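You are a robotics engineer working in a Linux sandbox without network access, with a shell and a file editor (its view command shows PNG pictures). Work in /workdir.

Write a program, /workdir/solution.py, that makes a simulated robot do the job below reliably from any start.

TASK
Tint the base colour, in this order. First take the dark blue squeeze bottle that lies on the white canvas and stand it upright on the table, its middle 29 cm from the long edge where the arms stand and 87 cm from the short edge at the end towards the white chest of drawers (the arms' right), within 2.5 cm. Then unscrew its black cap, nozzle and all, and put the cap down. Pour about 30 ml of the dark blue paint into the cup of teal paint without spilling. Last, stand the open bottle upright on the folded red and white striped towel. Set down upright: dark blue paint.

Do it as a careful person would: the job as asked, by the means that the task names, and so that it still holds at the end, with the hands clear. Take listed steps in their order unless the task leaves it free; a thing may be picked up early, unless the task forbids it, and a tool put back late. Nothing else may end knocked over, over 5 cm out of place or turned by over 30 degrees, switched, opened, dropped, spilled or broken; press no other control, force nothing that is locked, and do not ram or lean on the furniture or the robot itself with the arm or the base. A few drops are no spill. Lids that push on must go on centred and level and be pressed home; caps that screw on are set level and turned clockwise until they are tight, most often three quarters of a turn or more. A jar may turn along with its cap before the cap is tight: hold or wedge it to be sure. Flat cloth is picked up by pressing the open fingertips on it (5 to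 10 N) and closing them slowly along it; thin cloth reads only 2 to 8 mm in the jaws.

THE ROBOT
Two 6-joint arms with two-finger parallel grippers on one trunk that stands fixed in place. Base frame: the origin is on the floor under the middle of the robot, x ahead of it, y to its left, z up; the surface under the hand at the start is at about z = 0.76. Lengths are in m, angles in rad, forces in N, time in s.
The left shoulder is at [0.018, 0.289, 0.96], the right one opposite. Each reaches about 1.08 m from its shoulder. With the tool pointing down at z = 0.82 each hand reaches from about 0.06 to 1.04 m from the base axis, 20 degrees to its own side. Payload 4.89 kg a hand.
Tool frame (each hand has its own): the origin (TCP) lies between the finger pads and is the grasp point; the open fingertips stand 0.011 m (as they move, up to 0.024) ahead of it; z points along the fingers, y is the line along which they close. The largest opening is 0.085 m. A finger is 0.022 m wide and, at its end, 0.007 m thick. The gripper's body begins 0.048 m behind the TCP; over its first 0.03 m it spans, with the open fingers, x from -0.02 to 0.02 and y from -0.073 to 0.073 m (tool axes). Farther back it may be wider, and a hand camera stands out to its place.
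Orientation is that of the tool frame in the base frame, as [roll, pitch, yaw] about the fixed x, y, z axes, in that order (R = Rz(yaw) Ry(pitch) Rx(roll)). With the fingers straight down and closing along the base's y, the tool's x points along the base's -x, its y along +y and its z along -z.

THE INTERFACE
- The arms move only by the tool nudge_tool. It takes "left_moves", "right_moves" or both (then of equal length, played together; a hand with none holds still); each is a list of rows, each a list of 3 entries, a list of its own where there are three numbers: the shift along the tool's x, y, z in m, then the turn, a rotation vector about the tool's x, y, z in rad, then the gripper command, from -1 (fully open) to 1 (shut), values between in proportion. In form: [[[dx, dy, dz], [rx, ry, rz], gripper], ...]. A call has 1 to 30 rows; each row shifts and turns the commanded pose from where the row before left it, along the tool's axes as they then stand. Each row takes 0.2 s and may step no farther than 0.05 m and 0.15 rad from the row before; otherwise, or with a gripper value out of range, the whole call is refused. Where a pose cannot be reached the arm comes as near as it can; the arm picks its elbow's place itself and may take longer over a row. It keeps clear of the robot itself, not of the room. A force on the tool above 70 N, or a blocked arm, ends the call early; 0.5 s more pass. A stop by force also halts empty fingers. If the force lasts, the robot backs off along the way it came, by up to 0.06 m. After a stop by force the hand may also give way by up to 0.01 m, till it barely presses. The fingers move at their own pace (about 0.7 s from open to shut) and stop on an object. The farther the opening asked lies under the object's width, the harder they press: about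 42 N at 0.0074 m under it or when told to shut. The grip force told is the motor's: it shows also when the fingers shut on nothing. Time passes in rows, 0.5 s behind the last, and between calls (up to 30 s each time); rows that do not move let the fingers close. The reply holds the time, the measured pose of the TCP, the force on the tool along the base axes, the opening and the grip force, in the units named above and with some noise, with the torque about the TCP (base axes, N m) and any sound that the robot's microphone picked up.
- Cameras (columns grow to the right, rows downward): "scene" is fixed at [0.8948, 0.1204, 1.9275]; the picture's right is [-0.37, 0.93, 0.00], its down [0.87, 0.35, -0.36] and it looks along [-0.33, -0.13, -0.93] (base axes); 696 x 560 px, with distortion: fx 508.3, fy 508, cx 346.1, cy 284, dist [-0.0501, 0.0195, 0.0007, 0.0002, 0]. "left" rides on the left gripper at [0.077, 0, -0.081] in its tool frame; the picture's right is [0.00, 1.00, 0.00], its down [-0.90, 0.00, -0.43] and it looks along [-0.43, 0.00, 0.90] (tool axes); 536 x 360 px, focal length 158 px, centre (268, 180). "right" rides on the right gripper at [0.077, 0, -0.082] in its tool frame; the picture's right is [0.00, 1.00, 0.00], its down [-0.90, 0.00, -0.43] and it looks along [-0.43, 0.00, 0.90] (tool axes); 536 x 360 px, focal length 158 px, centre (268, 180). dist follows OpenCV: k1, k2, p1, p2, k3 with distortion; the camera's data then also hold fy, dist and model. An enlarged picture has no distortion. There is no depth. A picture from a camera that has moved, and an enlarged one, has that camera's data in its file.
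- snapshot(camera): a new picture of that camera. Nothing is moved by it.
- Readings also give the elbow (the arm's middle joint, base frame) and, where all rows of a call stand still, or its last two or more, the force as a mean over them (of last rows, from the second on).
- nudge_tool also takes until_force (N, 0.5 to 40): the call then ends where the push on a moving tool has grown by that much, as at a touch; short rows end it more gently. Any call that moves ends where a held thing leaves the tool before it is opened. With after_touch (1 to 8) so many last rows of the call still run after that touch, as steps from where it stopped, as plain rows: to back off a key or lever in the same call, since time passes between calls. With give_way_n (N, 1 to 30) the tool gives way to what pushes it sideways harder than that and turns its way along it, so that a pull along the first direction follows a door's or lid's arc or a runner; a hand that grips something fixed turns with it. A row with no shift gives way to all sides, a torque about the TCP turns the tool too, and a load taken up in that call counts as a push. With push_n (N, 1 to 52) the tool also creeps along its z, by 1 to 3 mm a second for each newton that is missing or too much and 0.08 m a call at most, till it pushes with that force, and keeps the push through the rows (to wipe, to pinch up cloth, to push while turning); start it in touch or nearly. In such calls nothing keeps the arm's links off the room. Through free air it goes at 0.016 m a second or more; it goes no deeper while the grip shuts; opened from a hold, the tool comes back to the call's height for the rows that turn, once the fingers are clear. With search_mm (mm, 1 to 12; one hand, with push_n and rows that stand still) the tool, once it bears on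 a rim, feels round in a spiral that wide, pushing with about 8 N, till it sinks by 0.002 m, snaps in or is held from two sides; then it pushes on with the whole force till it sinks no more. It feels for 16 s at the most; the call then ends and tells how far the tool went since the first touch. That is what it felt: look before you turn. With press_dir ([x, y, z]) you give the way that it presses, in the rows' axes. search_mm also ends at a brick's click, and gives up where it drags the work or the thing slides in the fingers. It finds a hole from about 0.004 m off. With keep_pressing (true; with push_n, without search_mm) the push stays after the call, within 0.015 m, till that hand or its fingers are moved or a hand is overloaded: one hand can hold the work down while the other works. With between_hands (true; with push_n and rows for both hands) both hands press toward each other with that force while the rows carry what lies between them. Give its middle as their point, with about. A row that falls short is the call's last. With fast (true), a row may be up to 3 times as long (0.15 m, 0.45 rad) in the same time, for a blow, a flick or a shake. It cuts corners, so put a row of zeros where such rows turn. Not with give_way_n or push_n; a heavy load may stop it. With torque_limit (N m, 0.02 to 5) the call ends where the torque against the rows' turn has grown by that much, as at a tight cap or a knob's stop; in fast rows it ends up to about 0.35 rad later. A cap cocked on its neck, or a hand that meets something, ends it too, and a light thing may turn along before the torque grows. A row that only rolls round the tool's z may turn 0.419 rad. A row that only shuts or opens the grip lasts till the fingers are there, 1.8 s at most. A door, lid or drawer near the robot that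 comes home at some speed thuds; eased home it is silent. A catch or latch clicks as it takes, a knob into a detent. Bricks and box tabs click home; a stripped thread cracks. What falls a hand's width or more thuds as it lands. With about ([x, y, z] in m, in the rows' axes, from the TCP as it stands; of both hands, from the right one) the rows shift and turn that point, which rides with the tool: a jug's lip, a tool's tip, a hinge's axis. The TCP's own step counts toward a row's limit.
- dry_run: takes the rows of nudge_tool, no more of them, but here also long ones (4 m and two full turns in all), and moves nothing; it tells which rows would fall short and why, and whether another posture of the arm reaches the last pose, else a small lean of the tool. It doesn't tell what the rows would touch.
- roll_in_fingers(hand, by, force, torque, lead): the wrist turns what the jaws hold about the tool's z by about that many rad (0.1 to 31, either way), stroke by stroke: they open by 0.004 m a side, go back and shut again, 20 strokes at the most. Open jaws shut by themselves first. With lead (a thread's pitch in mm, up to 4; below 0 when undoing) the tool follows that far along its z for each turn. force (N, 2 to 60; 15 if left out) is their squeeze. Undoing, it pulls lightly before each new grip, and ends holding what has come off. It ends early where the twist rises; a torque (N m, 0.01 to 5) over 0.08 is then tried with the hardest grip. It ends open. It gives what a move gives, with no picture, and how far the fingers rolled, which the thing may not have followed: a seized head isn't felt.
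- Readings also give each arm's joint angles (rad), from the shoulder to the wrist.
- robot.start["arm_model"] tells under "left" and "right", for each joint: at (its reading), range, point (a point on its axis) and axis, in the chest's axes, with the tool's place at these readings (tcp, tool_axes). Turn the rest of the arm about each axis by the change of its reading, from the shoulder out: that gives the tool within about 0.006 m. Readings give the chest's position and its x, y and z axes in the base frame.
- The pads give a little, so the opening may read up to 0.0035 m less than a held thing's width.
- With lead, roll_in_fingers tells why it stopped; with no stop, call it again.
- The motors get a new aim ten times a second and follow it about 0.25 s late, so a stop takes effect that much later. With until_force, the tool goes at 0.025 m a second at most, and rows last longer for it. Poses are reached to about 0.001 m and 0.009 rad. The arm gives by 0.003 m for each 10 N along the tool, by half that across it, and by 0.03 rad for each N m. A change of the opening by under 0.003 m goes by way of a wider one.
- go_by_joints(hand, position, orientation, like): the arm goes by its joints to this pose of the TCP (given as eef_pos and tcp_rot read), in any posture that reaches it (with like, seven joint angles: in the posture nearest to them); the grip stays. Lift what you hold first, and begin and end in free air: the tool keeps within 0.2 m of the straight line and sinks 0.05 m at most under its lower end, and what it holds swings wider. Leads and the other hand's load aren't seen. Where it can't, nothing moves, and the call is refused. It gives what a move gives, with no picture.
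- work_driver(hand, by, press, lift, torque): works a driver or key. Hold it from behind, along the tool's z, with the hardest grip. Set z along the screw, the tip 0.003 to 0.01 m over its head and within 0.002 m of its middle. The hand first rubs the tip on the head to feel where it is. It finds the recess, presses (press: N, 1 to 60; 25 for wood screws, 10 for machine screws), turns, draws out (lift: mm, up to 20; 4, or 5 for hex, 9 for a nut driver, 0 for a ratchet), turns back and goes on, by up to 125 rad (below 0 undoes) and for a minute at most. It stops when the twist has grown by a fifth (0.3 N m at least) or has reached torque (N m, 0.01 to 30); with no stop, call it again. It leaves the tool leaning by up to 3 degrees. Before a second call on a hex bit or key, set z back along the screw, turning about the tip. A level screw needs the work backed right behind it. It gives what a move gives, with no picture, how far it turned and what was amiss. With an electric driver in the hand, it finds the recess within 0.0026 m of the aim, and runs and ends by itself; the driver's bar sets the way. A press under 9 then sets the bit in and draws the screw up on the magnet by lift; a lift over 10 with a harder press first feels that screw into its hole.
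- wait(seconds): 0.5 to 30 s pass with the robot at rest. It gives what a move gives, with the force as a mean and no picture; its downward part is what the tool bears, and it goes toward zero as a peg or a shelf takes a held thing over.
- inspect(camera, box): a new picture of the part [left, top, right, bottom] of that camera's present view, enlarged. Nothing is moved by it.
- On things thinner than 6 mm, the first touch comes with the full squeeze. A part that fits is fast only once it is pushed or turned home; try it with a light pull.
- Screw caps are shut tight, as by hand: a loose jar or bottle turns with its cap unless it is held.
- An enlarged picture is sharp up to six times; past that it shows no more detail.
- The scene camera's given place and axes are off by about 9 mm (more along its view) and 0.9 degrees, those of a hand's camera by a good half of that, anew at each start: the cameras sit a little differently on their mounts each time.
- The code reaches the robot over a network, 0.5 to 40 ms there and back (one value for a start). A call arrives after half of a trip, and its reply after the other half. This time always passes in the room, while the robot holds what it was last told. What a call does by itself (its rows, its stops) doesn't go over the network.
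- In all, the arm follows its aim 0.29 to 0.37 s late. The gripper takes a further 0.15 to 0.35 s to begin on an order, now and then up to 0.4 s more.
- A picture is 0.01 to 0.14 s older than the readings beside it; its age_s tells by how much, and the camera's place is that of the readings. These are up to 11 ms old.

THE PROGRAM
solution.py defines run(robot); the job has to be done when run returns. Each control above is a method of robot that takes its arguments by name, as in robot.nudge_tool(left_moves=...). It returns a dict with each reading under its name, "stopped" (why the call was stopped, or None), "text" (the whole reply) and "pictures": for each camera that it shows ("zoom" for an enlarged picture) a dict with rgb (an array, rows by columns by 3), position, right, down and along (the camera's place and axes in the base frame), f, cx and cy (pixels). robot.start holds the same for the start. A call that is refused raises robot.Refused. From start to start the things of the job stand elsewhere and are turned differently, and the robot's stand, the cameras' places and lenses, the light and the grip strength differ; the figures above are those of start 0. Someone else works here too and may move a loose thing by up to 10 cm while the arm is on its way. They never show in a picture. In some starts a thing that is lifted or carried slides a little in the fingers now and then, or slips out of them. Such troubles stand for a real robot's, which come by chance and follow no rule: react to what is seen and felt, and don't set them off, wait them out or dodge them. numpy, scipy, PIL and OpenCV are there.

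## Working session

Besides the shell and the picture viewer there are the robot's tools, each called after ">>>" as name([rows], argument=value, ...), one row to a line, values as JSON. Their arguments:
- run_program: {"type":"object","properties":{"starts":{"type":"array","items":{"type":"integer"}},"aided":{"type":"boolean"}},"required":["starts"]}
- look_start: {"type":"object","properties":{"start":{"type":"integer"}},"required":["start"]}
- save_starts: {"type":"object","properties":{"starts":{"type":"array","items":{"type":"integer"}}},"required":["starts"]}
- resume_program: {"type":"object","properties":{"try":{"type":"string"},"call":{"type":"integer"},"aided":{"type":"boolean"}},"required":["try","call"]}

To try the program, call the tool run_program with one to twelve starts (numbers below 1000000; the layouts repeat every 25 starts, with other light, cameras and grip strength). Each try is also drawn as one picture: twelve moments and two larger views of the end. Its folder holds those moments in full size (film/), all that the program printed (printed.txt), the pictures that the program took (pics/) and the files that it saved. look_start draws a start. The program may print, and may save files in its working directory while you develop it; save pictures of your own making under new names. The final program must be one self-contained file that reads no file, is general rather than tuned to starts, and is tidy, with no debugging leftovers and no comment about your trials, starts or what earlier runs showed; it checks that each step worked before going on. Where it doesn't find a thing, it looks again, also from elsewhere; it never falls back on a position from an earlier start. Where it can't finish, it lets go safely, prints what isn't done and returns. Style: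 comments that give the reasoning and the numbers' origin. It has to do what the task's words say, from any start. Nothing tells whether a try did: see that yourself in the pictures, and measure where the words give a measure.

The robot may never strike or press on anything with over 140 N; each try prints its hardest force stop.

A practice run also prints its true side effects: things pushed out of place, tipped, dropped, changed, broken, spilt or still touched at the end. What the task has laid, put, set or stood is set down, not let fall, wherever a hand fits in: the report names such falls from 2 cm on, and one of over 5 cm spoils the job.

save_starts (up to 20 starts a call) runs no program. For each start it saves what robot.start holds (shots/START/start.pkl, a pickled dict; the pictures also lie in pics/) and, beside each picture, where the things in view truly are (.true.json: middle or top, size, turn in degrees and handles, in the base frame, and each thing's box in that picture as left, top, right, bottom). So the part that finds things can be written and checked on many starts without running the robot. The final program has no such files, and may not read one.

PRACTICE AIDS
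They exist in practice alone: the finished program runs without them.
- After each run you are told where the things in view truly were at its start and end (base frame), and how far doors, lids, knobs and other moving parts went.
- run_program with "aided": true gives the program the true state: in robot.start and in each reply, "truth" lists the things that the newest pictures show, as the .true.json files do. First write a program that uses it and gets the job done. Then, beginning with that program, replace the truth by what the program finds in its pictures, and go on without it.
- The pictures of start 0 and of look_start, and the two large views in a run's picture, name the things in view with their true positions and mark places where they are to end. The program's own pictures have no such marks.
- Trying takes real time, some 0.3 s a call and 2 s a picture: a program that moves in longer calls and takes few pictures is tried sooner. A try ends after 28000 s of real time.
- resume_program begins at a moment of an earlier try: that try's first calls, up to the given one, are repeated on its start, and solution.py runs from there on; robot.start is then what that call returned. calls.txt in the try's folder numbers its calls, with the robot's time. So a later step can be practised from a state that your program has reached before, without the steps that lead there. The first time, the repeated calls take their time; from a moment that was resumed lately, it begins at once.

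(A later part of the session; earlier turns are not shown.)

```bash
cd /workdir && cat src/p1.py src/p2.py
```

```text
"""Tint the base colour.

The right hand takes the dark blue bottle off the canvas, stands it on the mark and holds it while the
left hand unscrews the cap and puts it down. The right hand then pours, while the left hand's camera
reads the paint's level in the cup, and stands the bottle on the towel. Everything is located in
pictures; every path is first tried on a ball model of the arms. Units: m, rad, N, s, ml.
"""
from collections import namedtuple
from copy import copy

import cv2
import numpy as np
from scipy.ndimage import gaussian_filter1d, map_coordinates, maximum_filter1d
from scipy.spatial.transform import Rotation

deg = np.radians
UP = np.array([0.0, 0.0, 1.0])

# ---- What the task gives.
TABLE_Z = 0.76                      # only a guide: every set-down is by touch
MARK_FROM_LONG_EDGE, MARK_FROM_SHORT_EDGE = 0.29, 0.87
DOSE = 30.0
FULL_OPENING = 0.085
PAD_HALF_WIDTH, PAD_THICKNESS = 0.011, 0.007

# ---- Sizes of the things, measured in enlarged pictures. Lengths on the bottle count from its foot.
RADIUS = 0.0218
BODY = np.array([(0.0, 0.0185), (0.001, 0.0205), (0.0035, RADIUS), (0.094, RADIUS), (0.099, 0.0208),
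                 (0.104, 0.0178), (0.108, 0.0132)])                                  # (length, radius)
CAP = np.array([(0.111, 0.0118), (0.1245, 0.0118)])
MOUTH, MOUTH_RADIUS = 0.122, 0.009
NOZZLE_TIP = 0.152
CUP_HEIGHT, CUP_RADIUS = 0.112, 0.045
PAINT_HEIGHT, PAINT_RADIUS, CUP_TAPER = 0.0885, 0.0387, 0.14    # one ring of the inner wall, and its slope
TOWEL_SIDE, TOWEL_HEIGHT = 0.16, 0.018
CANVAS_HEIGHT = 0.088

# ---- How the bottle is held.
GRIP_AT = 0.052         # at its centre of mass, so that its weight does not swivel it between the pads
LEAN = deg(30)          # the fingers point this far towards its foot. Upright, the hand then slants down
#                         by as much: wrist and camera stay off the table, the wrist off its singularity


class Trouble(Exception):
    """A step did not work out, but a new look and another attempt may mend it."""


class Lost(Trouble):
    """What the hand held has left it."""


class OutOfReach(Trouble):
    """This hand has no clear way to where it is needed."""


class GiveUp(Exception):
    """The job cannot be finished."""


# ======================================================================================== geometry

Pose = namedtuple("Pose", "p R")


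def unit(v):
    return v / np.linalg.norm(v)


def rotation(vector):
    return cv2.Rodrigues(np.asarray(vector, float))[0]


def turn_of(R):
    return Rotation.from_matrix(R).as_rotvec()


def flat(heading):
    """The level unit vector with this heading."""
    return np.array([np.cos(heading), np.sin(heading), 0.0])


def heading_of(v):
    return np.arctan2(v[1], v[0])


def wrap(angle):
    return (angle + np.pi) % (2 * np.pi) - np.pi


def at_height(point, z):
    return np.array([point[0], point[1], z])


def apart(a, b):
    """The distance seen from above."""
    return float(np.hypot(a[0] - b[0], a[1] - b[1]))


def shifted(pose, by):
    return Pose(pose.p + by, pose.R)


def backed(pose, by):
    """The pose drawn back along the fingers."""
    return shifted(pose, -by * pose.R[:, 2])


def fanned(first, step, count):
    """Angles to try: the first, then ever farther to either side of it."""
    return [first + step * k * sign for k in range(count + 1) for sign in ((-1, 1) if k else (1,))]


def pointing(heading, slant):
    """The tool's axes when it points along a heading, slanting down; its camera is below or behind."""
    z = flat(heading) * np.cos(slant) - UP * np.sin(slant)
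    y = np.cross(UP, flat(heading))
    return np.column_stack([np.cross(y, z), y, z])


STRAIGHT_DOWN = pointing(0.0, np.pi / 2)


def fingertip(opening):
    """How far the fingertips stand ahead of the TCP: 11 mm open, 24 mm shut, on the arc of a 57 mm link."""
    return 0.011 + 0.0572 * (np.sqrt(1 - (opening / 2 / 0.0572 - 0.103) ** 2) - 0.768)


class Bottle(namedtuple("Bottle", "foot axis")):
    """The middle of a bottle's foot and the direction towards its cap, in the base or in a tool frame."""

    def at(self, length):
        return self.foot + length * self.axis

    def in_tool(self, pose):
        return Bottle(pose.R.T @ (self.foot - pose.p), pose.R.T @ self.axis)

    def in_base(self, pose):
        return Bottle(pose.p + pose.R @ self.foot, pose.R @ self.axis)

    @property
    def tilt(self):
        return float(np.arccos(np.clip(self.axis[2], -1, 1)))

    @property
    def stands(self):
        return self.tilt < deg(45)

    def balls(self):
        return np.array([[*self.at(s), r] for s, r in
                         ((0.02, 0.026), (0.055, 0.026), (0.09, 0.026), (0.118, 0.014), (0.142, 0.01))])


def grip(lean=LEAN, ahead=0.007):
    """A bottle in the tool frame. With its axis 7 mm ahead of the TCP the palm is clear of it and the
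    fingertips stay 3 mm above what it lies on."""
    axis = np.array([-np.cos(lean), 0.0, -np.sin(lean)])
    return Bottle(np.array([0.0, 0.0, ahead]) - GRIP_AT * axis, axis)


def holding(held, point, heading, tilt=0.0, length=0.0, roll=0.0):
    """The tool pose that brings the held bottle's axis, at this length, to a point, with the bottle
    tilted from upright towards the heading and the hand rolled about its axis."""
    def frame(axis, across):
        across = unit(across - axis * (across @ axis))
        return np.column_stack([axis, across, np.cross(axis, across)])

    axis = UP * np.cos(tilt) + flat(heading) * np.sin(tilt)
    across = rotation(axis * roll) @ np.cross(UP, flat(heading))
    R = frame(axis, across) @ frame(held.axis, np.array([0.0, 1.0, 0.0])).T
    return Pose(point - R @ held.at(length), R)


def pouring(held, cup, heading, tilt):
    """The tool pose for a tilt over the cup. The lip stays 5 mm past the cup's middle, because a slow
    stream clings to the neck and leaves it farther back, and just so high that whatever of the bottle is
    within 7 cm behind the lip clears the rim: by 25 mm while upright, by 12 mm once it pours."""
    back = np.linspace(0, MOUTH, 62)
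    below = np.interp(MOUTH - back, [0.094, 0.112], [RADIUS - MOUTH_RADIUS, 0.001])
    behind = back * np.sin(tilt) - below * np.cos(tilt)
    drop = (back * np.cos(tilt) + below * np.sin(tilt))[behind < 0.07].max()
    margin = np.interp(tilt, [deg(30), deg(70)], [0.025, 0.012])
    lip = at_height(cup, TABLE_Z + CUP_HEIGHT + drop + margin) + 0.005 * flat(heading)
    mouth = lip + MOUTH_RADIUS * (UP * np.sin(tilt) - flat(heading) * np.cos(tilt))
    return holding(held, mouth, heading, tilt, MOUTH)


def over_lying(bottle, lean, roll, opening):
    """The deepest grasp of a lying bottle that keeps the fingertips off its support, and the hold it gives."""
    heading = heading_of(bottle.axis)
    R = holding(grip(lean), bottle.foot, heading, np.pi / 2, roll=roll).R
    corners = [R @ (x, side * (w / 2 + PAD_THICKNESS), fingertip(w)) for w in (opening, 2 * RADIUS)
               for x in (-PAD_HALF_WIDTH, PAD_HALF_WIDTH) for side in (-1, 1)]
    spare = 0.001 if roll else 0.003        # a rolled hand has only 6 mm of pad to spare for the bottle
    held = grip(lean, max(0.007, (min(c[2] for c in corners) + RADIUS - spare) / R[2, 2]))
    return holding(held, bottle.at(GRIP_AT), heading, np.pi / 2, GRIP_AT, roll), held


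# ======================================================================================== the arms

Plan = namedtuple("Plan", "margin poses q")     # the least clearance on the way, the way, the last joints
NO_PLAN = Plan(-1.0, [], None)
ROOMY, TIGHT = 0.025, 0.006                     # a clearance that ends the search, and the least allowed


def best_of(options):
    """The first of (margin, ...) options that is roomy, else the roomiest one, if that will do."""
    best = None
    for option in options:
        if option[0] >= ROOMY:
            return option
        if option[0] >= TIGHT and (best is None or option[0] > best[0] + 0.002):
            best = option
    return best


def ball_gap(a, b):
    return float((np.linalg.norm(a[:, None, :3] - b[None, :, :3], axis=2) - a[:, None, 3] - b[None, :, 3]).min())


class Room:
    """Where things are, as far as they have been seen, and how far a set of balls is from them."""

    def __init__(self):
        self.long_edge = self.short_edge = self.canvas_edge = None      # an x, a y and an x
        self.mark = self.cup = self.towel = self.cap = self.bottle = None

    def on_table(self, point):
        """Whether a point is over the free strip of the table, between its long edge and the canvas."""
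        return self.long_edge < point[0] < (self.canvas_edge or 2) and 0 < point[1] - self.short_edge < 2

    def support(self, point):
        """The height of what is under a point, or None off the table."""
        if self.canvas_edge is not None and 0 <= point[0] - self.canvas_edge < 0.35:
            return TABLE_Z + CANVAS_HEIGHT
        if self.towel is not None and apart(point, self.towel) < 0.55 * TOWEL_SIDE:
            return TABLE_Z + TOWEL_HEIGHT
        return TABLE_Z if self.on_table(point) else None

    def boxes(self, skip):
        """(low corner, high corner, allowance): the allowance is for level tops, whose height is well known."""
        boxes = [((-0.1, -0.56, 0), (0.17, 0.56, 0.81), 0.0),           # the robot's beam
                 ((-0.05, -0.05, 0), (0.05, 0.05, 2), 0.0),             # and its mast
                 ((self.long_edge or 0.2, -2, 0), (2, 2, TABLE_Z), 0.015)]
        if self.short_edge is not None:
            # The chest of drawers is beyond the short edge; tall supplies stand in the far corner.
            boxes.append(((-2, -2, 0), (2, self.short_edge - 0.10, 1.2), 0.0))
            boxes.append(((self.long_edge + 0.5, -2, 0), (2, self.short_edge + 0.3, 1.07), 0.0))
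        if self.canvas_edge is not None:
            top = TABLE_Z + CANVAS_HEIGHT + (0 if "row" in skip else 2 * RADIUS)
            boxes.append(((self.canvas_edge, -2, 0), (2, 2, top), 0.015 if "row" in skip else 0.005))
        posts = {"cup": (self.cup, CUP_RADIUS, CUP_HEIGHT), "cap": (self.cap, 0.015, 0.045),
                 "towel": (self.towel, 0.6 * TOWEL_SIDE, TOWEL_HEIGHT)}
        for name, (place, r, height) in posts.items():
            if place is not None and name not in skip:
                boxes.append(((place[0] - r, place[1] - r, 0), (place[0] + r, place[1] + r, TABLE_Z + height),
                              0.015 if name == "towel" else 0.0))
        return [np.array(column, float) for column in zip(*boxes)]

    def clearance(self, balls, skip=()):
        low, high, allowance = self.boxes(skip)
        centres = balls[:, None, :3]
        outside = np.maximum(np.maximum(low - centres, centres - high), 0)
        gap = (np.linalg.norm(outside, axis=2) - balls[:, None, 3] + allowance).min()
        if self.bottle is not None and "bottle" not in skip:
            gap = min(gap, ball_gap(balls, self.bottle.balls()))
        return float(gap)


class Link:
    """The robot's controls and its newest readings."""

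    def __init__(self, robot):
        self.robot, self.readings = robot, robot.start

    def call(self, control, **arguments):
        try:
            reply = getattr(self.robot, control)(**arguments)
        except self.robot.Refused as refusal:
            self.readings = self.robot.wait(seconds=0.5)      # a call that was broken off may have moved an arm
            raise Trouble(f"{control} was refused ({refusal})") from None
        if "t" in reply:
            self.readings = reply
        return reply


class Arm:
    """One arm: its model, the planning of its paths and its moves."""

    JOINTS = [0, 1, 3, 4, 5, 6]         # of the seven readings; the third belongs to no joint
    CAMERA = np.array([0.077, 0.0, -0.081])
    CAMERA_TILT = np.arcsin(0.43)
    # Balls round the hand (x, y, z, radius in the tool frame): wrist, body, palm, camera, a box, knuckles.
    HAND = np.array([(0, 0, -0.2, 0.043), (0, 0, -0.16, 0.043), (0, 0, -0.122, 0.043), (0, 0, -0.078, 0.03),
                     (0.083, 0, -0.1, 0.021), (-0.042, 0, -0.103, 0.027),
                     (0, 0.058, -0.078, 0.022), (0, -0.058, -0.078, 0.022)])

    def __init__(self, link, room, name):
        self.link, self.room, self.name = link, room, name
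        self.other = None
        self.opening = FULL_OPENING     # as ordered
        self.holds = None               # the width of what it holds
        self.held = None                # the bottle in the tool frame, if that is what it holds
        self.mount = np.zeros(4)        # the camera's error: a shift in its own axes, and a roll
        start = link.readings
        model, chest = start["arm_model"][name], np.array(start["chest axes"]).T
        self.q0, self.limits = np.array(model["at"])[self.JOINTS], np.array(model["range"])[self.JOINTS]
        self.points = np.array(model["point"])[self.JOINTS] @ chest.T + start["chest position"]
        self.axes = np.array([unit(chest @ a) for a in np.array(model["axis"])[self.JOINTS]])
        self.tool = Pose(chest @ model["tcp"] + start["chest position"],
                         Rotation.from_matrix(chest @ np.array(model["tool_axes"]).T).as_matrix())
        self.base = self.points[0]
        self.side = np.sign(self.base[1])               # 1 for the left arm, -1 for the right one
        self.first_pose, self.first_view = self.pose, View(start["pictures"][name])

    # ---- readings

    def read(self, what):
        return self.link.readings[f"{self.name}_{what}"]

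    @property
    def pose(self):
        return Pose(np.array(self.read("eef_pos")), Rotation.from_euler("xyz", self.read("tcp_rot")).as_matrix())

    @property
    def q(self):
        return np.array(self.read("joint angles"))[self.JOINTS]

    @property
    def gap(self):
        return self.read("finger_gap")

    def load(self):
        """The weight on the tool, as the mean of a second (to about 0.15 N)."""
        self.link.call("wait", seconds=1.0)
        return -self.read("mean force")[2]

    # ---- model

    def chain(self, q):
        """The tool's pose, and a point and the direction of each joint's axis."""
        R, t, points, axes = np.eye(3), np.zeros(3), [], []
        for point, axis, angle in zip(self.points, self.axes, q - self.q0):
            point, axis = R @ point + t, R @ axis
            points.append(point)
            axes.append(axis)
            turn = rotation(axis * angle)
            R, t = turn @ R, turn @ (t - point) + point
        return Pose(R @ self.tool.p + t, R @ self.tool.R), np.array(points), np.array(axes)

    def solve(self, pose, q):
        """The joints for a pose that is near the one of q (damped Newton steps), or None."""
        for _ in range(12):
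            now, points, axes = self.chain(q)
            error = np.r_[pose.p - now.p, 0.3 * cv2.Rodrigues(pose.R @ now.R.T)[0].ravel()]
            if np.linalg.norm(error) < 5e-4:
                return q
            J = np.vstack([np.cross(axes, now.p - points).T, 0.3 * axes.T])
            step = J.T @ np.linalg.solve(J @ J.T + 1e-5 * np.eye(6), error)
            q = q + step * min(1.0, 0.4 / np.abs(step).max())
        return None

    def balls(self, q, opening):
        """Balls round the upper arm, round the rest of the arm with the hand, and round the fingers."""
        pose, (_, shoulder, elbow, wrist1, wrist2, wrist3), _ = self.chain(q)

        def row(a, b, count, radius):
            return np.column_stack([np.linspace(a, b, count), np.full(count, radius)])

        def placed(balls):
            return np.column_stack([balls[:, :3] @ pose.R.T + pose.p, balls[:, 3]])

        fingers = np.array([(0, side * (opening / 2 + y), fingertip(opening) + z, r) for side in (-1, 1)
                            for y, z, r in ((0.005, -0.011, 0.012), (0.007, -0.03, 0.013), (0.022, -0.054, 0.019))])
        return (row(shoulder, elbow + wrist2 - wrist1, 7, 0.065),
                np.vstack([row(elbow, wrist1, 8, 0.052), row(wrist1, wrist2, 4, 0.052),
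                           row(wrist2, wrist3, 3, 0.052), placed(self.HAND)]),
                placed(fingers))

    def body(self, q=None):
        return np.vstack(self.balls(self.q if q is None else q, self.gap))

    def between(self, a, b):
        """The pose at a share of the way from a to b. The turn is split into a heading and a tilt from
        straight down, so that an upright bottle stays upright, and the heading goes round on the side away
        from the last joint's stop, which lies opposite the arm's direction."""
        def numbers(pose):
            x, y, z, w = Rotation.from_matrix(pose.R @ STRAIGHT_DOWN.T).as_quat()
            outward = heading_of(pose.p - self.base)
            heading = outward + wrap(2 * np.arctan2(z, w) - outward)
            return np.r_[pose.p, heading, turn_of(rotation(-heading * UP) @ pose.R @ STRAIGHT_DOWN.T)]

        first, change = numbers(a), numbers(b) - numbers(a)
        if np.linalg.norm(turn_of(a.R.T @ b.R)) < 0.2:
            change[3] = wrap(change[3])

        def at(share):
            n = first + share * change
            return Pose(n[:3], rotation(n[3] * UP) @ rotation(n[4:]) @ STRAIGHT_DOWN)

        return at, np.linalg.norm(change[:3]), np.linalg.norm(change[3:])

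    # ---- planning

    def trace(self, poses, after=None, skip=(), held=None, other=None):
        """Follows straight legs through the poses in the model, from here or from the end of a plan.
        skip names what is meant to be near: things of the room, "fingers" or the "other" arm."""
        pose, q = (self.pose, self.q) if after is None else (after.poses[-1], after.q)
        margin = 1.0 if after is None else after.margin
        held = held or self.held
        opening = 0.058 if held else max(self.opening, self.holds or 0)
        other = self.other.body() if other is None else other
        for target in poses:
            at, length, angle = self.between(pose, target)
            count = int(np.ceil(max(length / 0.035, angle / 0.2, 1)))
            for k in range(1, count + 1):
                pose = at(k / count)
                q = self.solve(pose, q)
                if q is None:
                    return NO_PLAN
                upper, lower, fingers = self.balls(q, opening)
                moving = lower if "fingers" in skip else np.vstack([lower, fingers])
                if held and "fingers" not in skip:
                    moving = np.vstack([moving, held.in_base(pose).balls()])
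                # Joint stops, a stretched elbow and a straight wrist count as 1 cm for each 0.05 rad left.
                joints = min((q - self.limits[:, 0]).min(), (self.limits[:, 1] - q).min(),
                             q[2] - 0.15, np.sin(q[4]) - 0.3)
                margin = min(margin, 0.2 * joints, self.room.clearance(moving[2:], skip),
                             ball_gap(lower[12:], upper),
                             1.0 if "other" in skip else ball_gap(np.vstack([upper, moving]), other) - 0.02)
                if margin < TIGHT:
                    return NO_PLAN
        return Plan(margin, ([] if after is None else after.poses) + list(poses), q)

    def route(self, goal, after=None, **how):
        """The lowest way to a pose that is clear: straight, or up, across and down."""
        here = self.pose if after is None else after.poses[-1]
        limit = 1.0 if after is None else after.margin
        start = Plan(1.0, [here], self.q if after is None else after.q)

        def ways():
            yield self.trace([goal], start, **how)
            top = max(here.p[2], goal.p[2])
            for z in (top + 0.03, top + 0.08, top + 0.15, top + 0.24):
                yield self.trace([Pose(at_height(here.p, z), here.R), Pose(at_height(goal.p, z), goal.R), goal],
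                                 start, **how)

        if np.linalg.norm(goal.p - 0.242 * goal.R[:, 2] - self.base) > 0.93:    # the wrist's own reach
            return NO_PLAN
        way = best_of(ways())
        if way is None:
            return NO_PLAN
        return Plan(min(limit, way.margin), ([] if after is None else after.poses) + way.poses[1:], way.q)

    def viewing(self, target, distance, heading, elevation):
        """The tool pose from which the camera sees a point 7 degrees off its axis, away from the fingers."""
        R = pointing(heading, elevation + self.CAMERA_TILT - deg(7))
        eye = target + distance * (UP * np.sin(elevation) - flat(heading) * np.cos(elevation))
        return Pose(eye - R @ self.CAMERA, R)

    def pixels(self, points):
        """Where points are in the camera's present picture."""
        in_tool = (points - self.pose.p) @ self.pose.R
        return self.first_view.remounted(self.mount).project(in_tool @ self.first_pose.R.T + self.first_pose.p)

    # ---- moves

    def send(self, rows, **options):
        reply = self.link.call("nudge_tool", **{f"{self.name}_moves": rows}, **options)
        if self.holds and self.gap < 0.6 * self.holds:
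            self.holds = self.held = None
            raise Lost(f"the {self.name} hand has lost its hold")
        return reply["stopped"]

    def move(self, *poses, step=0.048, turn=0.14, ease=True, **options):
        """Straight legs through the poses, at most step and turn a row. Returns whether a touch ended it."""
        command = float(1 - 2 * self.opening / FULL_OPENING)
        pose, calls = self.pose, [[]]
        for target in poses:
            at, length, angle = self.between(pose, target)
            rows = max(length / step, angle / turn) * (np.pi / 2 if ease else 1)
            parts = int(rows // 30) + 1
            count = int(rows / parts) + 1
            shares = np.arange(1, count + 1) / count
            if ease:                                    # a cosine profile starts and stops without a jolt
                shares = (1 - np.cos(np.pi * shares)) / 2
            for part in range(parts):
                if len(calls[-1]) + count > 30:
                    calls.append([])
                for share in shares:
                    new = at((part + share) / parts)
                    calls[-1].append([(pose.R.T @ (new.p - pose.p)).tolist(),
                                      turn_of(pose.R.T @ new.R).tolist(), command])
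                    pose = new
        for rows in calls:
            stopped = self.send(rows, **options)
            if stopped and "until_force" in options:
                return True
            if stopped:
                raise Trouble(f"the {self.name} arm was stopped ({stopped})")
        if np.linalg.norm(self.pose.p - pose.p) > 0.015:
            raise Trouble(f"the {self.name} arm fell short of its aim")
        return False

    def settle(self, pose):
        """Long moves end up to 2 mm off; a short one takes that out."""
        if np.linalg.norm(self.pose.p - pose.p) > 0.0007:
            self.move(pose)

    def go(self, goal, step=0.048, **how):
        plan = self.route(goal, **how)
        if plan is NO_PLAN:
            raise Trouble(f"the {self.name} arm has no clear way")
        self.move(*plan.poses, step=step)

    def open(self, opening=FULL_OPENING):
        self.opening, self.holds, self.held = opening, None, None
        self.send([[[0, 0, 0], [0, 0, 0], float(1 - 2 * opening / FULL_OPENING)]])

    def shut(self, width):
        """Shuts the fingers and tells whether they hold something of this width (the pads give 3.5 mm)."""
        self.opening = 0.0
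        self.send([[[0, 0, 0], [0, 0, 0], 1.0]])
        if -0.004 < self.gap - width < 0.003 and self.read("grasp_force") > 5:
            self.holds = width
        return self.holds is not None
```

```bash
cd /workdir && cat src/p3.py; cat dev/wrap.py dev/tap.py dev/mk.sh dev/off.py
```

```text
# ======================================================================================== pictures

class View:
    """A picture without distortion, and the camera that took it."""

    def __init__(self, picture):
        self.rgb = np.asarray(picture["rgb"], np.float32)
        self.eye = np.asarray(picture["position"])
        self.axes = np.column_stack([picture[name] for name in ("right", "down", "along")])
        self.f, self.centre = picture["f"], np.array([picture["cx"], picture["cy"]]) - 0.5
        self.robot = np.full(self.rgb.shape[:2], np.inf, np.float32)    # how far away the robot is in a pixel

    def remounted(self, error):
        """The same picture from a camera that is shifted (in its own axes) and rolled by error."""
        view = copy(self)
        view.eye, view.axes = self.eye + self.axes @ error[:3], self.axes @ rotation(error[3] * UP)
        return view

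    def project(self, points):
        local = (points - self.eye) @ self.axes
        return self.centre + self.f * local[..., :2] / np.maximum(local[..., 2:], 1e-3)

    def on_plane(self, pixel, z):
        ray = self.axes @ np.r_[(pixel - self.centre) / self.f, 1.0]
        return self.eye + ray * (z - self.eye[2]) / min(ray[2], -1e-3)

    def cover(self, points):
        """The pixels that a convex thing covers."""
        mask = np.zeros(self.robot.shape, np.uint8)
        corners = cv2.convexHull(np.clip(self.project(points) * 8, -1e6, 1e6).round().astype(np.int32))
        return cv2.fillConvexPoly(mask, corners, 1, shift=3) > 0

    def hide(self, balls):
        for ball in sorted(balls, key=lambda ball: -np.linalg.norm(ball[:3] - self.eye)):
            distance, depth = np.linalg.norm(ball[:3] - self.eye), (ball[:3] - self.eye) @ self.axes[:, 2]
            if depth > max(ball[3], 0.3 * distance):
                u, v = self.project(ball[:3]).round().astype(int).tolist()
                cv2.circle(self.robot, (u, v), int(self.f * ball[3] * distance / depth ** 2), float(distance), -1)

    def open_to(self, point):
        """The pixels in which no part of the robot is nearer than the point."""
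        return self.robot > np.linalg.norm(point - self.eye)

    def colours(self):
        """Red, green and blue as shares of the grey table's or the canvas's, which make up the brighter
        half of every view: that takes out the exposure and the colour cast."""
        rgb = cv2.GaussianBlur(self.rgb, (0, 0), 0.8)
        free = rgb[np.isinf(self.robot) & (rgb.max(axis=2) < 250)]
        if len(free) < 100:
            free = rgb.reshape(-1, 3)
        darkest = free.min(axis=1)
        return np.moveaxis(rgb / (np.median(free[darkest >= np.median(darkest)], axis=0) + 1), 2, 0)

    def from_above(self, image, z, xs, ys):
        """An image laid out on a level plane, rows along x; NaN where the plane is not seen."""
        points = np.stack(np.broadcast_arrays(xs[:, None], ys[None, :], z), axis=-1)
        return sample(np.where(np.isinf(self.robot), image, np.nan), self.project(points))


def sample(image, pixels):
    return map_coordinates(image.astype(np.float32), [pixels[..., 1], pixels[..., 0]], order=1, cval=np.nan)


def rings(origin, axis, profile):
    """Points on a turned shape with this profile of (length, radius)."""
    u = unit(np.cross(axis, np.eye(3)[np.argmin(np.abs(axis))]))
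    angles = np.linspace(0, 2 * np.pi, 40, endpoint=False)[:, None]
    circle = np.cos(angles) * u + np.sin(angles) * np.cross(axis, u)
    return np.vstack([origin + length * axis + radius * circle for length, radius in profile])


def blobs(mask, least):
    """The connected parts of a mask with at least so many pixels, the six largest first."""
    count, labels, stats, _ = cv2.connectedComponentsWithStats(mask.astype(np.uint8))
    order = 1 + np.argsort(-stats[1:, cv2.CC_STAT_AREA])[:6]
    return [labels == k for k in order if stats[k, cv2.CC_STAT_AREA] >= least]


def closed(mask, width):
    """A mask with its gaps filled up to this width in pixels."""
    disc = cv2.getStructuringElement(cv2.MORPH_ELLIPSE, (int(width) | 1,) * 2)
    return cv2.morphologyEx(mask.astype(np.uint8), cv2.MORPH_CLOSE, disc) > 0


def middle_of(mask):
    moments = cv2.moments(mask.astype(np.uint8), binaryImage=True)
    return np.array([moments["m10"], moments["m01"]]) / max(moments["m00"], 1)


def align(view, blob, points):
    """Shifts a convex thing along the table till it covers the blob. Returns how well they match (the
    pixels they share, over those of either) and the shift."""
    z = points[:, 2].mean()
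    aim = view.on_plane(middle_of(blob), z)
    shift, seen = aim - points.mean(axis=0), view.open_to(aim)
    for _ in range(6):
        cover = view.cover(points + shift) & seen
        if not cover.any():
            return 0.0, shift
        shift = shift + aim - view.on_plane(middle_of(cover), z)
    return (cover & blob).sum() / (cover | blob).sum(), shift


def outline(parts, x, span, seen):
    """Pixels along the joint outline of parts(x), a list of the pixels of convex parts; their outward
    normals; and how far each moves along its normal when a number of x changes by its span."""
    now, moved = parts(x), [parts(x + 0.1 * change) for change in np.diag(span)]
    hulls = [cv2.convexHull(part.astype(np.float32), returnPoints=False).ravel() for part in now]
    found = []
    for k, hull in enumerate(hulls):
        hull = np.r_[hull, hull[0]]
        way = np.r_[0, np.cumsum(np.linalg.norm(np.diff(now[k][hull], axis=0), axis=1))]
        spots = np.arange(0, way[-1], max(3.0, way[-1] / 300))

        def along(pixels, ahead=0):
            return np.column_stack([np.interp((spots + ahead) % way[-1], way, c) for c in pixels[k][hull].T])

        points, tangents = along(now), along(now, 1) - along(now, -1)
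        normals = tangents[:, ::-1] * (1, -1) / np.linalg.norm(tangents, axis=1, keepdims=True)
        rates = [10 * ((along(pixels) - points) * normals).sum(axis=1) for pixels in moved]
        keep = sample(seen, points) > 0.5
        for other in set(range(len(now))) - {k}:
            polygon = now[other][hulls[other]].astype(np.float32)
            keep &= [cv2.pointPolygonTest(polygon, tuple(point), False) < 0 for point in points.tolist()]
        found.append(np.column_stack([points, normals, *rates])[keep])
    return np.vstack(found)


def edges_across(image, points, normals, reach):
    """How much of an edge there is at each pixel of a line across each point, from 0 to 1. Faint edges
    count nearly as much as strong ones, because the glossy bottle mirrors its surroundings at its outline
    and has its strongest edge some mm inside. An edge that is darker outside counts less."""
    lines = points[:, None] + np.arange(-reach, reach + 1)[:, None] * normals[:, None]
    sideways = 1.5 * normals[:, None, ::-1] * (1, -1)
    profiles = np.stack([sum(sample(channel, lines + k * sideways) for k in (-1, 0, 1)) / 3
                         for channel in np.moveaxis(image, 2, 0)], axis=-1)
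    rise = np.nan_to_num(np.gradient(profiles, axis=1))
    steep = np.linalg.norm(rise, axis=2)
    steep = np.maximum(steep - gaussian_filter1d(steep, 4, axis=1), 0)        # soft shadows are no edges
    grain = 0.04 * (np.nan_to_num(profiles).mean(axis=2) + 40)
    edges = steep ** 2 / (maximum_filter1d(steep, 5, axis=1) ** 2 + grain ** 2)
    return edges * np.where(rise.sum(axis=2) > 0, 1.0, 0.3)


def fit_outline(image, seen, span, *shapes):
    """Finds the numbers x, within the span about zero, that put the outline of parts(x) on edges of the
    image: by trying all of a grid, finer each round, and pulling the best of it onto the edges near it.
    Returns x and the mean edge score."""
    image = np.where(seen[..., None], cv2.GaussianBlur(image, (0, 0), 0.8), np.nan)
    x, span, score = np.zeros(len(span)), np.array(span, float), 0.0
    steps = 15 if len(x) < 4 else 11
    grid = np.stack(np.meshgrid(*[np.linspace(-1, 1, steps)] * len(x)), axis=-1).reshape(-1, len(x))
    for _ in range(4):
        points, normals, rates = np.split(np.vstack([outline(parts, x, span, seen) for parts in shapes]), [2, 4], axis=1)
        if len(points) < 20:
            return x, 0.0
        reach = int(min(np.abs(rates).sum(axis=1).max(), 120)) + 5
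        offsets, rows = np.arange(-reach, reach + 1), np.arange(len(points))
        edges = edges_across(image, points, normals, reach)
        blur = max(0.7, np.abs(rates).mean(axis=0).max() / steps)
        tried = np.clip(reach + grid @ rates.T, 0, 2 * reach).round().astype(int)
        best = grid[gaussian_filter1d(edges, blur, axis=1)[rows, tried].sum(axis=1).argmax()]
        for _ in range(25):
            off = offsets - (rates @ best)[:, None]
            near = edges * np.exp(-0.5 * (off / blur) ** 2) / (2.5 * blur)
            best = best + np.linalg.solve(rates.T @ (near.sum(axis=1)[:, None] * rates) + np.eye(len(x)),
                                          rates.T @ (near * off).sum(axis=1))
        x, span, score = x + span * best, 0.35 * span, float(near.sum(axis=1).mean())
    return x, score


def pad_corners(side):
    """An open finger's pad in the tool frame: 37.3 mm long, 6.5 mm thick, its corners rounded by 4.8 mm."""
    tip = fingertip(FULL_OPENING)
    face = [(PAD_HALF_WIDTH - 0.0048 * (1 - np.cos(a)), tip - 0.0048 * (1 - np.sin(a)))
            for a in np.linspace(0, np.pi / 2, 5)] + [(PAD_HALF_WIDTH, tip - 0.0373)]
    return np.array([(sign * x, side * (FULL_OPENING / 2 + y), z)
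                     for x, z in face for sign in (-1, 1) for y in (0, 0.0065)])


def gripper_parts(gap):
    """Convex parts in the tool frame that cover the gripper as its own camera sees it, with 1.5 mm to spare."""
    def slab(half_width, y0, y1, z):
        return [(x, y, z) for x in (-half_width, half_width) for y in (y0, y1)]

    tip, y = fingertip(gap), gap / 2
    finger = [slab(0.0125, y - 0.0015, y + 0.0085, tip + 0.0015) + slab(0.0125, y - 0.0015, y + 0.016, tip - 0.008) +
              slab(0.0125, y - 0.0015, y + 0.018, tip - 0.04),
              slab(0.016, y - 0.002, y + 0.036, tip - 0.036) + slab(0.022, 0.0, 0.078, -0.075)]
    palm = slab(0.02, -0.025, 0.025, -0.046) + slab(0.04, -0.04, 0.04, -0.075)
    return [np.array(part) * (1, side, 1) for part in finger for side in (-1, 1)] + [np.array(palm)]


def find_mount(view, pose):
    """How a hand's camera really sits, from where it shows the black finger pads against the table."""
    pads = [pad_corners(side) @ pose.R.T + pose.p for side in (-1, 1)]
    silhouette = np.clip(view.colours().max(axis=0), 0.5, 0.65)[..., None].repeat(3, axis=2) * 1000 - 500
    error, score = fit_outline(silhouette, np.isinf(view.robot), (0.012, 0.012, 0.02, deg(1.5)),
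                               lambda x: [view.remounted(x).project(pad) for pad in pads])
    return error if score > 0.2 else None


def find_step(view, image, z, xs, ys, axis):
    """Where an image, laid out on a plane, rises most along x (axis 0) or y (axis 1), and by how much."""
    above = np.ma.masked_invalid(view.from_above(image, z, xs, ys))
    profile = np.ma.median(above, axis=1 - axis).filled(np.nan)
    rise = np.nan_to_num(profile[4:] - profile[:-4])
    k = rise.argmax()
    near = slice(max(k - 3, 0), k + 4)
    weights = np.maximum(rise[near], 0) ** 2 + 1e-9
    return float(np.average((xs, ys)[axis][2:-2][near], weights=weights)), float(rise[k])


def find_table_edge(view, xs, ys, axis):
    """The brown floor has a third of the table's blue; a glare on the table has only 1.5 times as much."""
    place, rise = find_step(view, np.log(view.colours()[2] + 0.05), TABLE_Z, xs, ys, axis)
    return place if rise > 0.5 else None


def find_canvas_edge(view, xs, ys):
    """The canvas's top is the brightest thing; before it come its shadow and its duller front."""
    place, rise = find_step(view, view.colours().mean(axis=0) ** 2, TABLE_Z + CANVAS_HEIGHT, xs, ys, 0)
    return place if rise > 0.2 else None


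def find_cup(view, room):
    """The cup is clear, so what shows is the teal paint in it. The teal bottle has another shape."""
    red, green, blue = view.colours()
    teal = (np.minimum(green, blue) - red > 0.3 * green) & (green > 0.2) & (blue < 1.2 * green)
    teal &= np.isinf(view.robot)
    paint = rings(TABLE_Z * UP, UP, [(0.003, PAINT_RADIUS - CUP_TAPER * PAINT_HEIGHT), (PAINT_HEIGHT, PAINT_RADIUS)])
    scale = view.f / max(view.eye[2] - TABLE_Z, 0.25)               # pixels a metre
    found = []
    for blob in blobs(closed(teal, 0.008 * scale), 0.0005 * scale ** 2):
        match, shift = align(view, blob, paint)
        if match > 0.6 and room.on_table(shift):
            found.append((match, at_height(shift, TABLE_Z)))
    return max(found, key=lambda option: option[0]) if found else None


def find_towel(view, room):
    """Its red stripes, 36 mm apart, are merged; a disc of the towel's area is then slid over them."""
    red, green, blue = view.colours()
    stripes = (red - np.maximum(green, blue) > 0.3 * red) & (green - blue < 0.15 * red) & (red > 0.3)
    cell = 0.004
    xs, ys = room.long_edge + np.arange(-0.1, 0.55, cell), room.short_edge + np.arange(0.0, 1.8, cell)
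    above = view.from_above(stripes, TABLE_Z + TOWEL_HEIGHT, xs, ys)
    towel = closed(above > 0.5, 0.05 / cell)
    disc = cv2.getStructuringElement(cv2.MORPH_ELLIPSE, (int(1.1 * TOWEL_SIDE / cell) | 1,) * 2).astype(np.float32)
    votes = np.where(towel, 1.0, np.where(np.isnan(above), 0.0, -1.0))
    score = cv2.filter2D(votes, -1, disc / disc.sum(), borderType=cv2.BORDER_CONSTANT)
    if score.max() < 0.3:
        return None
    i, j = np.nonzero(score > score.max() - 0.03)
    return float(score.max()), np.array([xs[i].mean(), ys[j].mean(), TABLE_Z])


def navy_blobs(view):
    """Dark blue patches, with the highlights in them filled."""
    red, green, blue = view.colours()
    navy = (blue - np.maximum(red, green) > 0.22 * blue + 0.01) & (blue < 0.55) & np.isinf(view.robot)
    scale = view.f / max(view.eye[2] - TABLE_Z, 0.25)
    return blobs(closed(navy, 0.01 * scale), 0.0003 * scale ** 2)


def guess_bottles(view, blob, room):
    """The ways in which the bottle could stand or lie that match a dark blue patch, the best first."""
    guesses = []
    for support in (TABLE_Z, TABLE_Z + TOWEL_HEIGHT, TABLE_Z + CANVAS_HEIGHT):
        for axis in [UP] + [flat(heading) for heading in deg(np.arange(0, 360, 15))]:
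            foot = UP * (support + RADIUS * (1 - axis[2]))
            match, shift = align(view, blob, blue_core(Bottle(foot, axis)))
            bottle = Bottle(foot + shift, axis)
            if match > 0.4 and room.support(bottle.at(GRIP_AT)) == support:
                guesses.append((match, bottle))
    return sorted(guesses, key=lambda guess: -guess[0])


def blue_core(bottle):
    """What looks blue of the bottle: towards its outline it mirrors what it rests on. Lying, the mirrored
    horizon runs 45 degrees from the line of sight, like the outline of a thinner bottle that lies higher."""
    if bottle.stands:
        return rings(*bottle, BODY * (1, 0.85))
    return rings(bottle.foot + 0.3 * RADIUS * UP, bottle.axis, BODY * (1, 0.69))


def fit_bottle(view, moved, span, polish, capped=True):
    """Fits the bottle moved(x): its core and cap to the dark part of the picture, within the span, then its
    outline to the edges within polish of that. Returns it, the share of its core that is dark, and by
    how much more its cap is dark than what is round the cap."""
    def seen_as(x, body):
        return [view.project(part) for part in [body] + [rings(*moved(x), CAP)] * capped]

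    red, green, blue = view.colours()
    dark = (np.maximum(red, green) < 0.18) & (blue > 0.8 * green)
    seen = view.open_to(moved(np.zeros(len(span))).at(GRIP_AT))
    rough, _ = fit_outline(np.dstack([~dark] * 3) * np.float32(100), seen, span,
                           lambda x: seen_as(x, blue_core(moved(x))))
    shapes = [lambda x: seen_as(rough + x, rings(*moved(rough + x), BODY))]
    if not moved(rough).stands:
        shapes.append(lambda x: [view.project(blue_core(moved(rough + x)))])
    bottle = moved(rough + fit_outline(view.rgb, seen, polish, *shapes)[0])

    def dark_share(region):
        return dark[region & seen].sum() / ((region & seen).sum() + 10)

    body, cap = view.cover(rings(*bottle, BODY)), view.cover(rings(*bottle, CAP))
    collar = view.cover(rings(*bottle, CAP + (0, 0.007)))
    return bottle, dark_share(view.cover(blue_core(bottle))), dark_share(cap & ~body) - dark_share(collar & ~cap & ~body)


def fit_resting(view, guess, reach=0.012, capped=True):
    """Fits a bottle that stands or lies near the guess, on the same support."""
    if guess.stands:
        return fit_bottle(view, lambda x: Bottle(guess.foot + (*x, 0), UP), (reach, reach), (0.003, 0.003), capped)

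    def moved(x):
        axis = rotation(x[2] * UP) @ guess.axis
        return Bottle(guess.at(GRIP_AT + x[0]) + x[1] * np.cross(UP, guess.axis) - GRIP_AT * axis, axis)

    return fit_bottle(view, moved, (1.5 * reach, reach, reach / 0.06), (0.01, 0.002, 0.03), capped)


def crowded_side(view, bottle):
    """The side (1 for its left, -1 for its right, or 0) on which a coloured thing lies so close to a lying
    bottle that a finger would not fit in between."""
    colours = view.colours()
    coloured = np.ptp(colours, axis=0) > 0.3 * colours.max(axis=0) + 0.04
    shares = []
    for side in (-1, 1):
        points = np.array([bottle.at(length) + side * out * np.cross(UP, bottle.axis)
                           for length in np.linspace(0.02, 0.085, 14) for out in np.linspace(0.032, 0.048, 5)])
        shares.append(np.nan_to_num(sample(coloured, view.project(points))).mean())
    return 0 if max(shares) < 0.15 else (-1, 1)[int(np.argmax(shares))]


def paint_ring(surface, rise, angles):
    """The paint's edge on the cup's wall when it is this much above the middle of its present surface."""
    outward = np.stack([np.cos(angles), np.sin(angles), 0 * angles], axis=-1)
    return surface + rise * UP + (PAINT_RADIUS + CUP_TAPER * (surface[2] + rise - TABLE_Z - PAINT_HEIGHT)) * outward


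def fit_surface(view, cup):
    """The middle of the teal paint's surface in a close view from the side, or None."""
    red, green, _ = view.colours()
    guess, angles = at_height(cup, TABLE_Z + PAINT_HEIGHT), np.linspace(0, 2 * np.pi, 60, endpoint=False)

    def paint(x):
        return [view.project(np.vstack([paint_ring(guess + x, rise, angles) for rise in (0, -0.03)]))]

    not_teal = 100 - 500 * np.clip(green - red - 0.08, 0, 0.2)
    x, score = fit_outline(np.dstack([not_teal] * 3), view.open_to(guess), (0.025, 0.025, 0.008), paint)
    return guess + x if score > 0.15 else None


def paint_edge(view, surface):
    """How far above the surface the paint's far edge is, at 81 places along the wall; NaN where it is not
    clear. Both paints have next to no red, while the table shows through the wall above them."""
    angles = heading_of(surface - view.eye) + np.linspace(-1.0, 1.0, 81)
    rises = np.arange(-0.004, 0.017, 0.0001)
    pixels = view.project(np.array([paint_ring(surface, rise, angles) for rise in rises]))
    edge = np.full(len(angles), np.nan)
    for k, red in enumerate(sample(cv2.GaussianBlur(view.rgb[..., 0], (0, 0), 0.6), pixels).T):
        paint, wall = np.median(red[:20]), np.median(red[-40:])
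        half = (paint + wall) / 2
        clear = np.flatnonzero(np.convolve(red > half, np.ones(30), "valid") == 30)     # 3 mm of bare wall
        if wall > 1.5 * paint + 20 and len(clear) and clear[0] > 0:
            edge[k] = np.interp(half, red[clear[0] - 1:clear[0] + 1], rises[clear[0] - 1:clear[0] + 1])
    return edge


def volume_between(surface, before, now):
    """The ml by which the paint has grown between two readings of its edge, or None."""
    rises = (now - before)[np.isfinite(now - before)]
    if len(rises) < 20:
        return None
    rise = np.median(rises)
    radius = apart(paint_ring(surface, rise / 2, np.zeros(1))[0], surface)
    return float(1e6 * np.pi * radius ** 2 * rise)


# ---- dev wrapper
import traceback, os
def mm(a): return np.round(np.asarray(a, float) * 1000, 1)
class DevLink(Link):
    n = 0; truth = None; where = ''
    def call(self, control, **k):
        r = Link.call(self, control, **k); self.n += 1
        if r.get('truth') is not None and control == 'inspect': self.truth = r['truth']
        if r.get('stopped'): print('     stop#%d' % self.n, control, r['stopped'][:150])
        if 'heard' in r.get('text', '') or 'sound' in r.get('text', ''):
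            print('     sound#%d' % self.n, [l for l in r['text'].split('\n') if 'sound' in l or 'heard' in l])
        return r
def traced(name):
    f = getattr(Job, name)
    def g(self, *a, **k):
        print('%6.1f #%d %s' % (self.link.readings['t'], self.link.n, name), *[x.name for x in a if isinstance(x, Arm)], *[x for x in a if isinstance(x, str)]); t = time.time(); c = time.process_time()
        r = f(self, *a, **k)
        if name in ('survey','stand_on_mark','unscrew','put_cap_down','pour','stand_on_towel'): print('       done', name, 'real %.0f cpu %.1f' % (time.time() - t, time.process_time() - c))
        return r
    setattr(Job, name, g)
for n in ('survey','stand_on_mark','unscrew','put_cap_down','pour','stand_on_towel','take','regrip','stand','find_bottle','recover','locate','dose'): traced(n)
_look = Job.look
def look(self, arm=None, points=None):
    v = _look(self, arm, points); who = [f.name for f in traceback.extract_stack()[:-1] if f.name not in ('g', 'look_past_bottle', '<lambda>')][-2:]
    if KEEP:
        w = copy(v); w.rgb = cv2.imencode('.png', v.rgb.astype(np.uint8))[1]; w.robot = cv2.imencode('.png', np.clip(v.robot * 1000, 0, 65535).astype(np.uint16))[1]
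        pickle.dump(dict(view=w.__dict__, who=who, arm=arm and arm.name, truth=self.link.truth, room=dict(self.room.__dict__, bottle=self.room.bottle and tuple(self.room.bottle)), capped=self.capped,
                         read={k: x for k, x in self.link.readings.items() if k not in ('pictures', 'arm_model')}, held={a.name: a.held and tuple(a.held) for a in (self.left, self.right)}), open('v%03d.pkl' % self.link.n, 'wb'))
    if who[-1] == 'check_hold' and AIDED:
        t = thing(self.link.truth, 'dark blue paint bottle')
        if t:
            b = arm.held.in_base(arm.pose); print('       hold#%d: true-believed in tool' % self.link.n, mm(arm.pose.R.T @ (np.array(t['centre']) - b.at(0.061))), 'tilt', t['tilt'], round(np.degrees(b.tilt), 1), 'gap', arm.gap)
    return v
Job.look = look
_confirm = Job.confirm
def confirm(self, arm, guesses, reach=0.012):
    b = _confirm(self, arm, guesses, reach); t = thing(self.link.truth, 'dark blue paint bottle')
    print('       confirm#%d' % self.link.n, b and (b.at(.061).round(4), 'up' if b.stands else round(np.degrees(heading_of(b.axis)), 1), self.crowded), FITS, 'err', t and b and mm(b.at(.061) - t['centre']), t and (t['centre'], t['yaw'] + 90, t['tilt'])); FITS.clear()
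    return b
Job.confirm = confirm
FITS = []; _fit = fit_resting
def fit_resting(*a, **k):
    r = _fit(*a, **k); FITS.append((round(float(r[1]), 2), round(float(r[2]), 2))); return r
_glance = Job.glance
def glance(self, name, arm=None):
    was = getattr(self.room, name); r = _glance(self, name, arm); now = getattr(self.room, name); t = thing(self.link.truth, {'cup': 'paint cup', 'towel': 'folded tea towel'}[name])
    if not r or was is not now or (t and apart(now, t['centre']) > 0.015): print('       glance#%d' % self.link.n, name, arm and arm.name, r, now, 'err', t and now is not None and mm(now - t['centre'])[:2])
    return r
Job.glance = glance
_vol = volume_between
def volume_between(s, b, n):
    v = _vol(s, b, n); a = JOB.right; print('       level#%d t %.1f tilt %.1f' % (JOB.link.n, JOB.link.readings['t'], np.degrees(a.held.in_base(a.pose).tilt)), v and round(v, 1), np.isfinite(n - b).sum()); return v
_fs = fit_surface
def fit_surface(v, cup):
    s = _fs(v, cup); t = thing(JOB.link.truth, 'paint cup'); print('       surface', s, t and s is not None and mm(s - t['centre'])[:2]); return s
if DRY:
    def dose(self, arm, heading, read_edge, surface):
        f = lambda *ts: arm.move(*(pouring(arm.held, self.room.cup, heading, deg(t)) for t in ts), ease=False, step=0.015, turn=0.12)
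        f(0, 15, 30); e = read_edge(); print('       dry heading', np.degrees(heading), np.isfinite(e).sum(), np.nanmedian(e) * 1000, np.nanstd(e) * 1000); f(15, 0)
    Job.dose = dose
def run(robot):
    global JOB, AIDED, Link
    tolog(); AIDED = 'truth' in robot.start
    JOB = Job(robot); JOB.link.__class__ = DevLink
    try: JOB.do()
    except Exception: traceback.print_exc(file=sys.stdout); raise
    r = JOB.room; m = thing(robot.start.get('truth'), 'table middle')
    print('mark', r.mark, m and r.mark is not None and mm(r.mark[:2] - np.array(m['top'][:2]) + (0.04, 0.05)), 't', JOB.link.readings['t'])


# ---- dev taps
import sys, pickle, time
np.set_printoptions(precision=4, suppress=True, linewidth=170)
def tolog(): sys.stdout = open('log.txt', 'w', buffering=1)
def thing(truth, name):
    for t in truth or []:
        if t['name'] == name: return t
def true_bottle(truth):
    t = thing(truth, 'dark blue paint bottle')
    if t is None: return None
    if t['tilt'] < 45: a = UP
    else: a = flat(deg(t['yaw'] + 90))
    return Bottle(np.array(t['centre']) - 0.061 * a, a)
#!/bin/bash
# mk.sh dry|wet|final
cd /workdir
if [ "$1" = final ]; then cat src/p1.py src/p2.py src/p3.py src/p4.py > solution.py
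else (cat src/p1.py src/p2.py src/p3.py src/p4.py dev/tap.py; echo "KEEP=True; DRY=$([ $1 = dry ] && echo True || echo False)"; cat dev/wrap.py $2) > solution.py; fi
python3 -c "import solution" && rm -rf __pycache__
import glob,sys,pickle,time
for p in('p1','p2','p3'): exec(open(f'/workdir/src/{p}.py').read())
exec(open('/workdir/dev/tap.py').read())
def pose_of(read,h): return Pose(np.array(read[h+'_eef_pos']),Rotation.from_euler('xyz',read[h+'_tcp_rot']).as_matrix())
def mkview(e,h,mount):
    v=View(e['pic']).remounted(mount); P=pose_of(e['read'],h)
    for part in gripper_parts(e['read'][h+'_finger_gap']): v.robot[v.cover(part@P.R.T+P.p)]=0
    return v
def draw(v,parts,col=(0,255,0),im=None,k=1):
    im=np.ascontiguousarray(v.rgb.clip(0,255).astype(np.uint8)) if im is None else im
    for p in parts: cv2.polylines(im,[cv2.convexHull((v.project(p)*16).round().astype(np.int32))],True,col,1,cv2.LINE_AA,4)
    return im
def save(ims,cols,name='/workdir/dev/v.png'):
    h=max(i.shape[0] for i in ims); w=max(i.shape[1] for i in ims)
    ims=[np.pad(i,((0,h-i.shape[0]),(0,w-i.shape[1]),(0,0))) for i in ims]; ims+=[0*ims[0]]*(-len(ims)%cols)
    cv2.imwrite(name,np.vstack([np.hstack(ims[i:i+cols]) for i in range(0,len(ims),cols)])[...,::-1])
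```

```bash
cd /workdir && ls runs/ && ls runs/014_start6 | head -80 && cat runs/014_start6/log.txt | cut -c1-220 | tail -80
```

```text
002_start1
004_start0
005_start0
006_start0
007_start0
008_start0
009_start0
010_start0
011_start0
012_start1
013_start10
013_start11
013_start12
013_start13
013_start2
013_start3
013_start4
013_start5
013_start6
013_start7
013_start8
013_start9
014_start2
014_start3
014_start6
calls.txt
film
film.png
log.txt
pics
printed.txt
solution.py
v008.pkl
v010.pkl
v011.pkl
v013.pkl
v014.pkl
v016.pkl
v019.pkl
v020.pkl
v021.pkl
v022.pkl
v023.pkl
v025.pkl
v031.pkl
v033.pkl
v038.pkl
v045.pkl
v050.pkl
v051.pkl
v052.pkl
v054.pkl
v059.pkl
v071.pkl
v075.pkl
v076.pkl
v081.pkl
v082.pkl
v083.pkl
v086.pkl
v087.pkl
v090.pkl
v091.pkl
v092.pkl
v095.pkl
v096.pkl
v099.pkl
v100.pkl
v101.pkl
v104.pkl
v105.pkl
v108.pkl
v109.pkl
v110.pkl
v113.pkl
v114.pkl
v117.pkl
v118.pkl
v119.pkl
   0.0 #0 survey
  11.4 #10 locate right cup
       glance#11 cup right True [ 0.4198 -0.3838  0.76  ] err [-4.2 11.2]
  14.4 #13 locate left towel
       glance#14 towel left True [0.4599 0.0924 0.76  ] err [4.9 2.4]
       done survey real 28 cpu 0.9
  24.6 #19 stand_on_mark
  24.6 #19 find_bottle right
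       confirm#21 (array([ 0.8757, -0.0919,  0.8698]), np.float64(-1.7), 1) [(0.9, 0.7)] err [-0.3 -0.9 -0.2] ([0.876, -0.091, 0.87], -2.0, 90)
  24.6 #23 take right
       confirm#25 (array([ 0.8749, -0.0912,  0.8698]), np.float64(-1.6), 1) [(0.9, 0.67)] err [-1.1 -0.2 -0.2] ([0.876, -0.091, 0.87], -2.0, 90)
       hold#31: true-believed in tool [ 0.7 -0.  -1.2] tilt 90 89.7 gap 0.0434
  34.7 #31 regrip right
       hold#33: true-believed in tool [-0.3 -0.1 -0.6] tilt 90 90.2 gap 0.0434
     stop#34 nudge_tool stopped in row 16 (right hand): the force on the tool changed by as much as was asked; the commanded pose now lies on the row's line, as far along as 
  46.1 #36 take right
       confirm#38 (array([ 0.616 , -0.0372,  0.7818]), np.float64(39.9), 0) [(0.92, 0.72)] err [ 0.   0.8 -0.2] ([0.616, -0.038, 0.782], 40.0, 90)
  55.3 #43 stand right
       hold#45: true-believed in tool [ 1.1 -0.6  0.2] tilt 0 0.1 gap 0.0436
     stop#47 nudge_tool stopped in row 15 (right hand): the force on the tool changed by as much as was asked; the commanded pose now lies on the row's line, as far along as 
       confirm#50 (array([ 0.671 , -0.0432,  0.821 ]), 'up', 0) [(0.79, 0.84)] err [0.  0.8 0. ] ([0.671, -0.044, 0.821], 56.0, 0)
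       done stand_on_mark real 76 cpu 1.2
  68.3 #50 unscrew
  68.3 #52 take right
       confirm#54 (array([ 0.6709, -0.0429,  0.821 ]), 'up', 0) [(0.8, 0.77)] err [-0.1  1.1  0. ] ([0.671, -0.044, 0.821], 56.0, 0)
     stop#63 roll_in_fingers it has come off its thread and is still held
       done unscrew real 70 cpu 0.7
 112.0 #66 put_cap_down
     stop#68 nudge_tool stopped in row 15 (left hand): the force on the tool changed by as much as was asked; the commanded pose now lies on the row's line, as far along as t
       done put_cap_down real 17 cpu 0.0
 122.0 #71 pour
       hold#81: true-believed in tool [ 0.3 -0.1 -1.8] tilt 0 0.3 gap 0.0436
       surface [ 0.4221 -0.3917  0.8512] [-1.9  3.3]
The right arm fell short of its aim; trying again.
 150.8 #84 recover
 150.8 #84 pour
       hold#90: true-believed in tool [ 0.4 -0.2 -1.8] tilt 0 0.3 gap 0.0436
       surface [ 0.4221 -0.3917  0.8508] [-1.9  3.3]
The right arm fell short of its aim; trying again.
 164.4 #93 recover
 164.4 #93 pour
       hold#99: true-believed in tool [ 0.3 -0.3 -1.7] tilt 0 0.3 gap 0.043
       surface [ 0.4222 -0.3915  0.851 ] [-1.8  3.5]
The right arm fell short of its aim; trying again.
 178.0 #102 recover
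 178.0 #102 pour
       glance#104 cup left True [ 0.414  -0.4056  0.76  ] err [-10.  -10.6]
       glance#105 towel left True [0.4494 0.1024 0.76  ] err [-5.6 12.4]
       hold#108: true-believed in tool [ 0.9  0.6 -1.2] tilt 1 0.4 gap 0.043
       surface [ 0.422  -0.3921  0.8511] [-2.   2.9]
The right arm fell short of its aim; trying again.
 191.9 #111 recover
 191.9 #111 pour
       hold#117: true-believed in tool [ 0.5 -0.1 -1.6] tilt 0 0.3 gap 0.043
       surface [ 0.4219 -0.3921  0.851 ] [-2.1  2.9]
The right arm fell short of its aim; trying again.
 205.5 #120 recover
Stopped, because it went wrong five times. Not done: pour the paint, stand the bottle on the towel.
mark [ 0.6703 -0.044   0.76  ] [5.3 6. ] t 205.5
```

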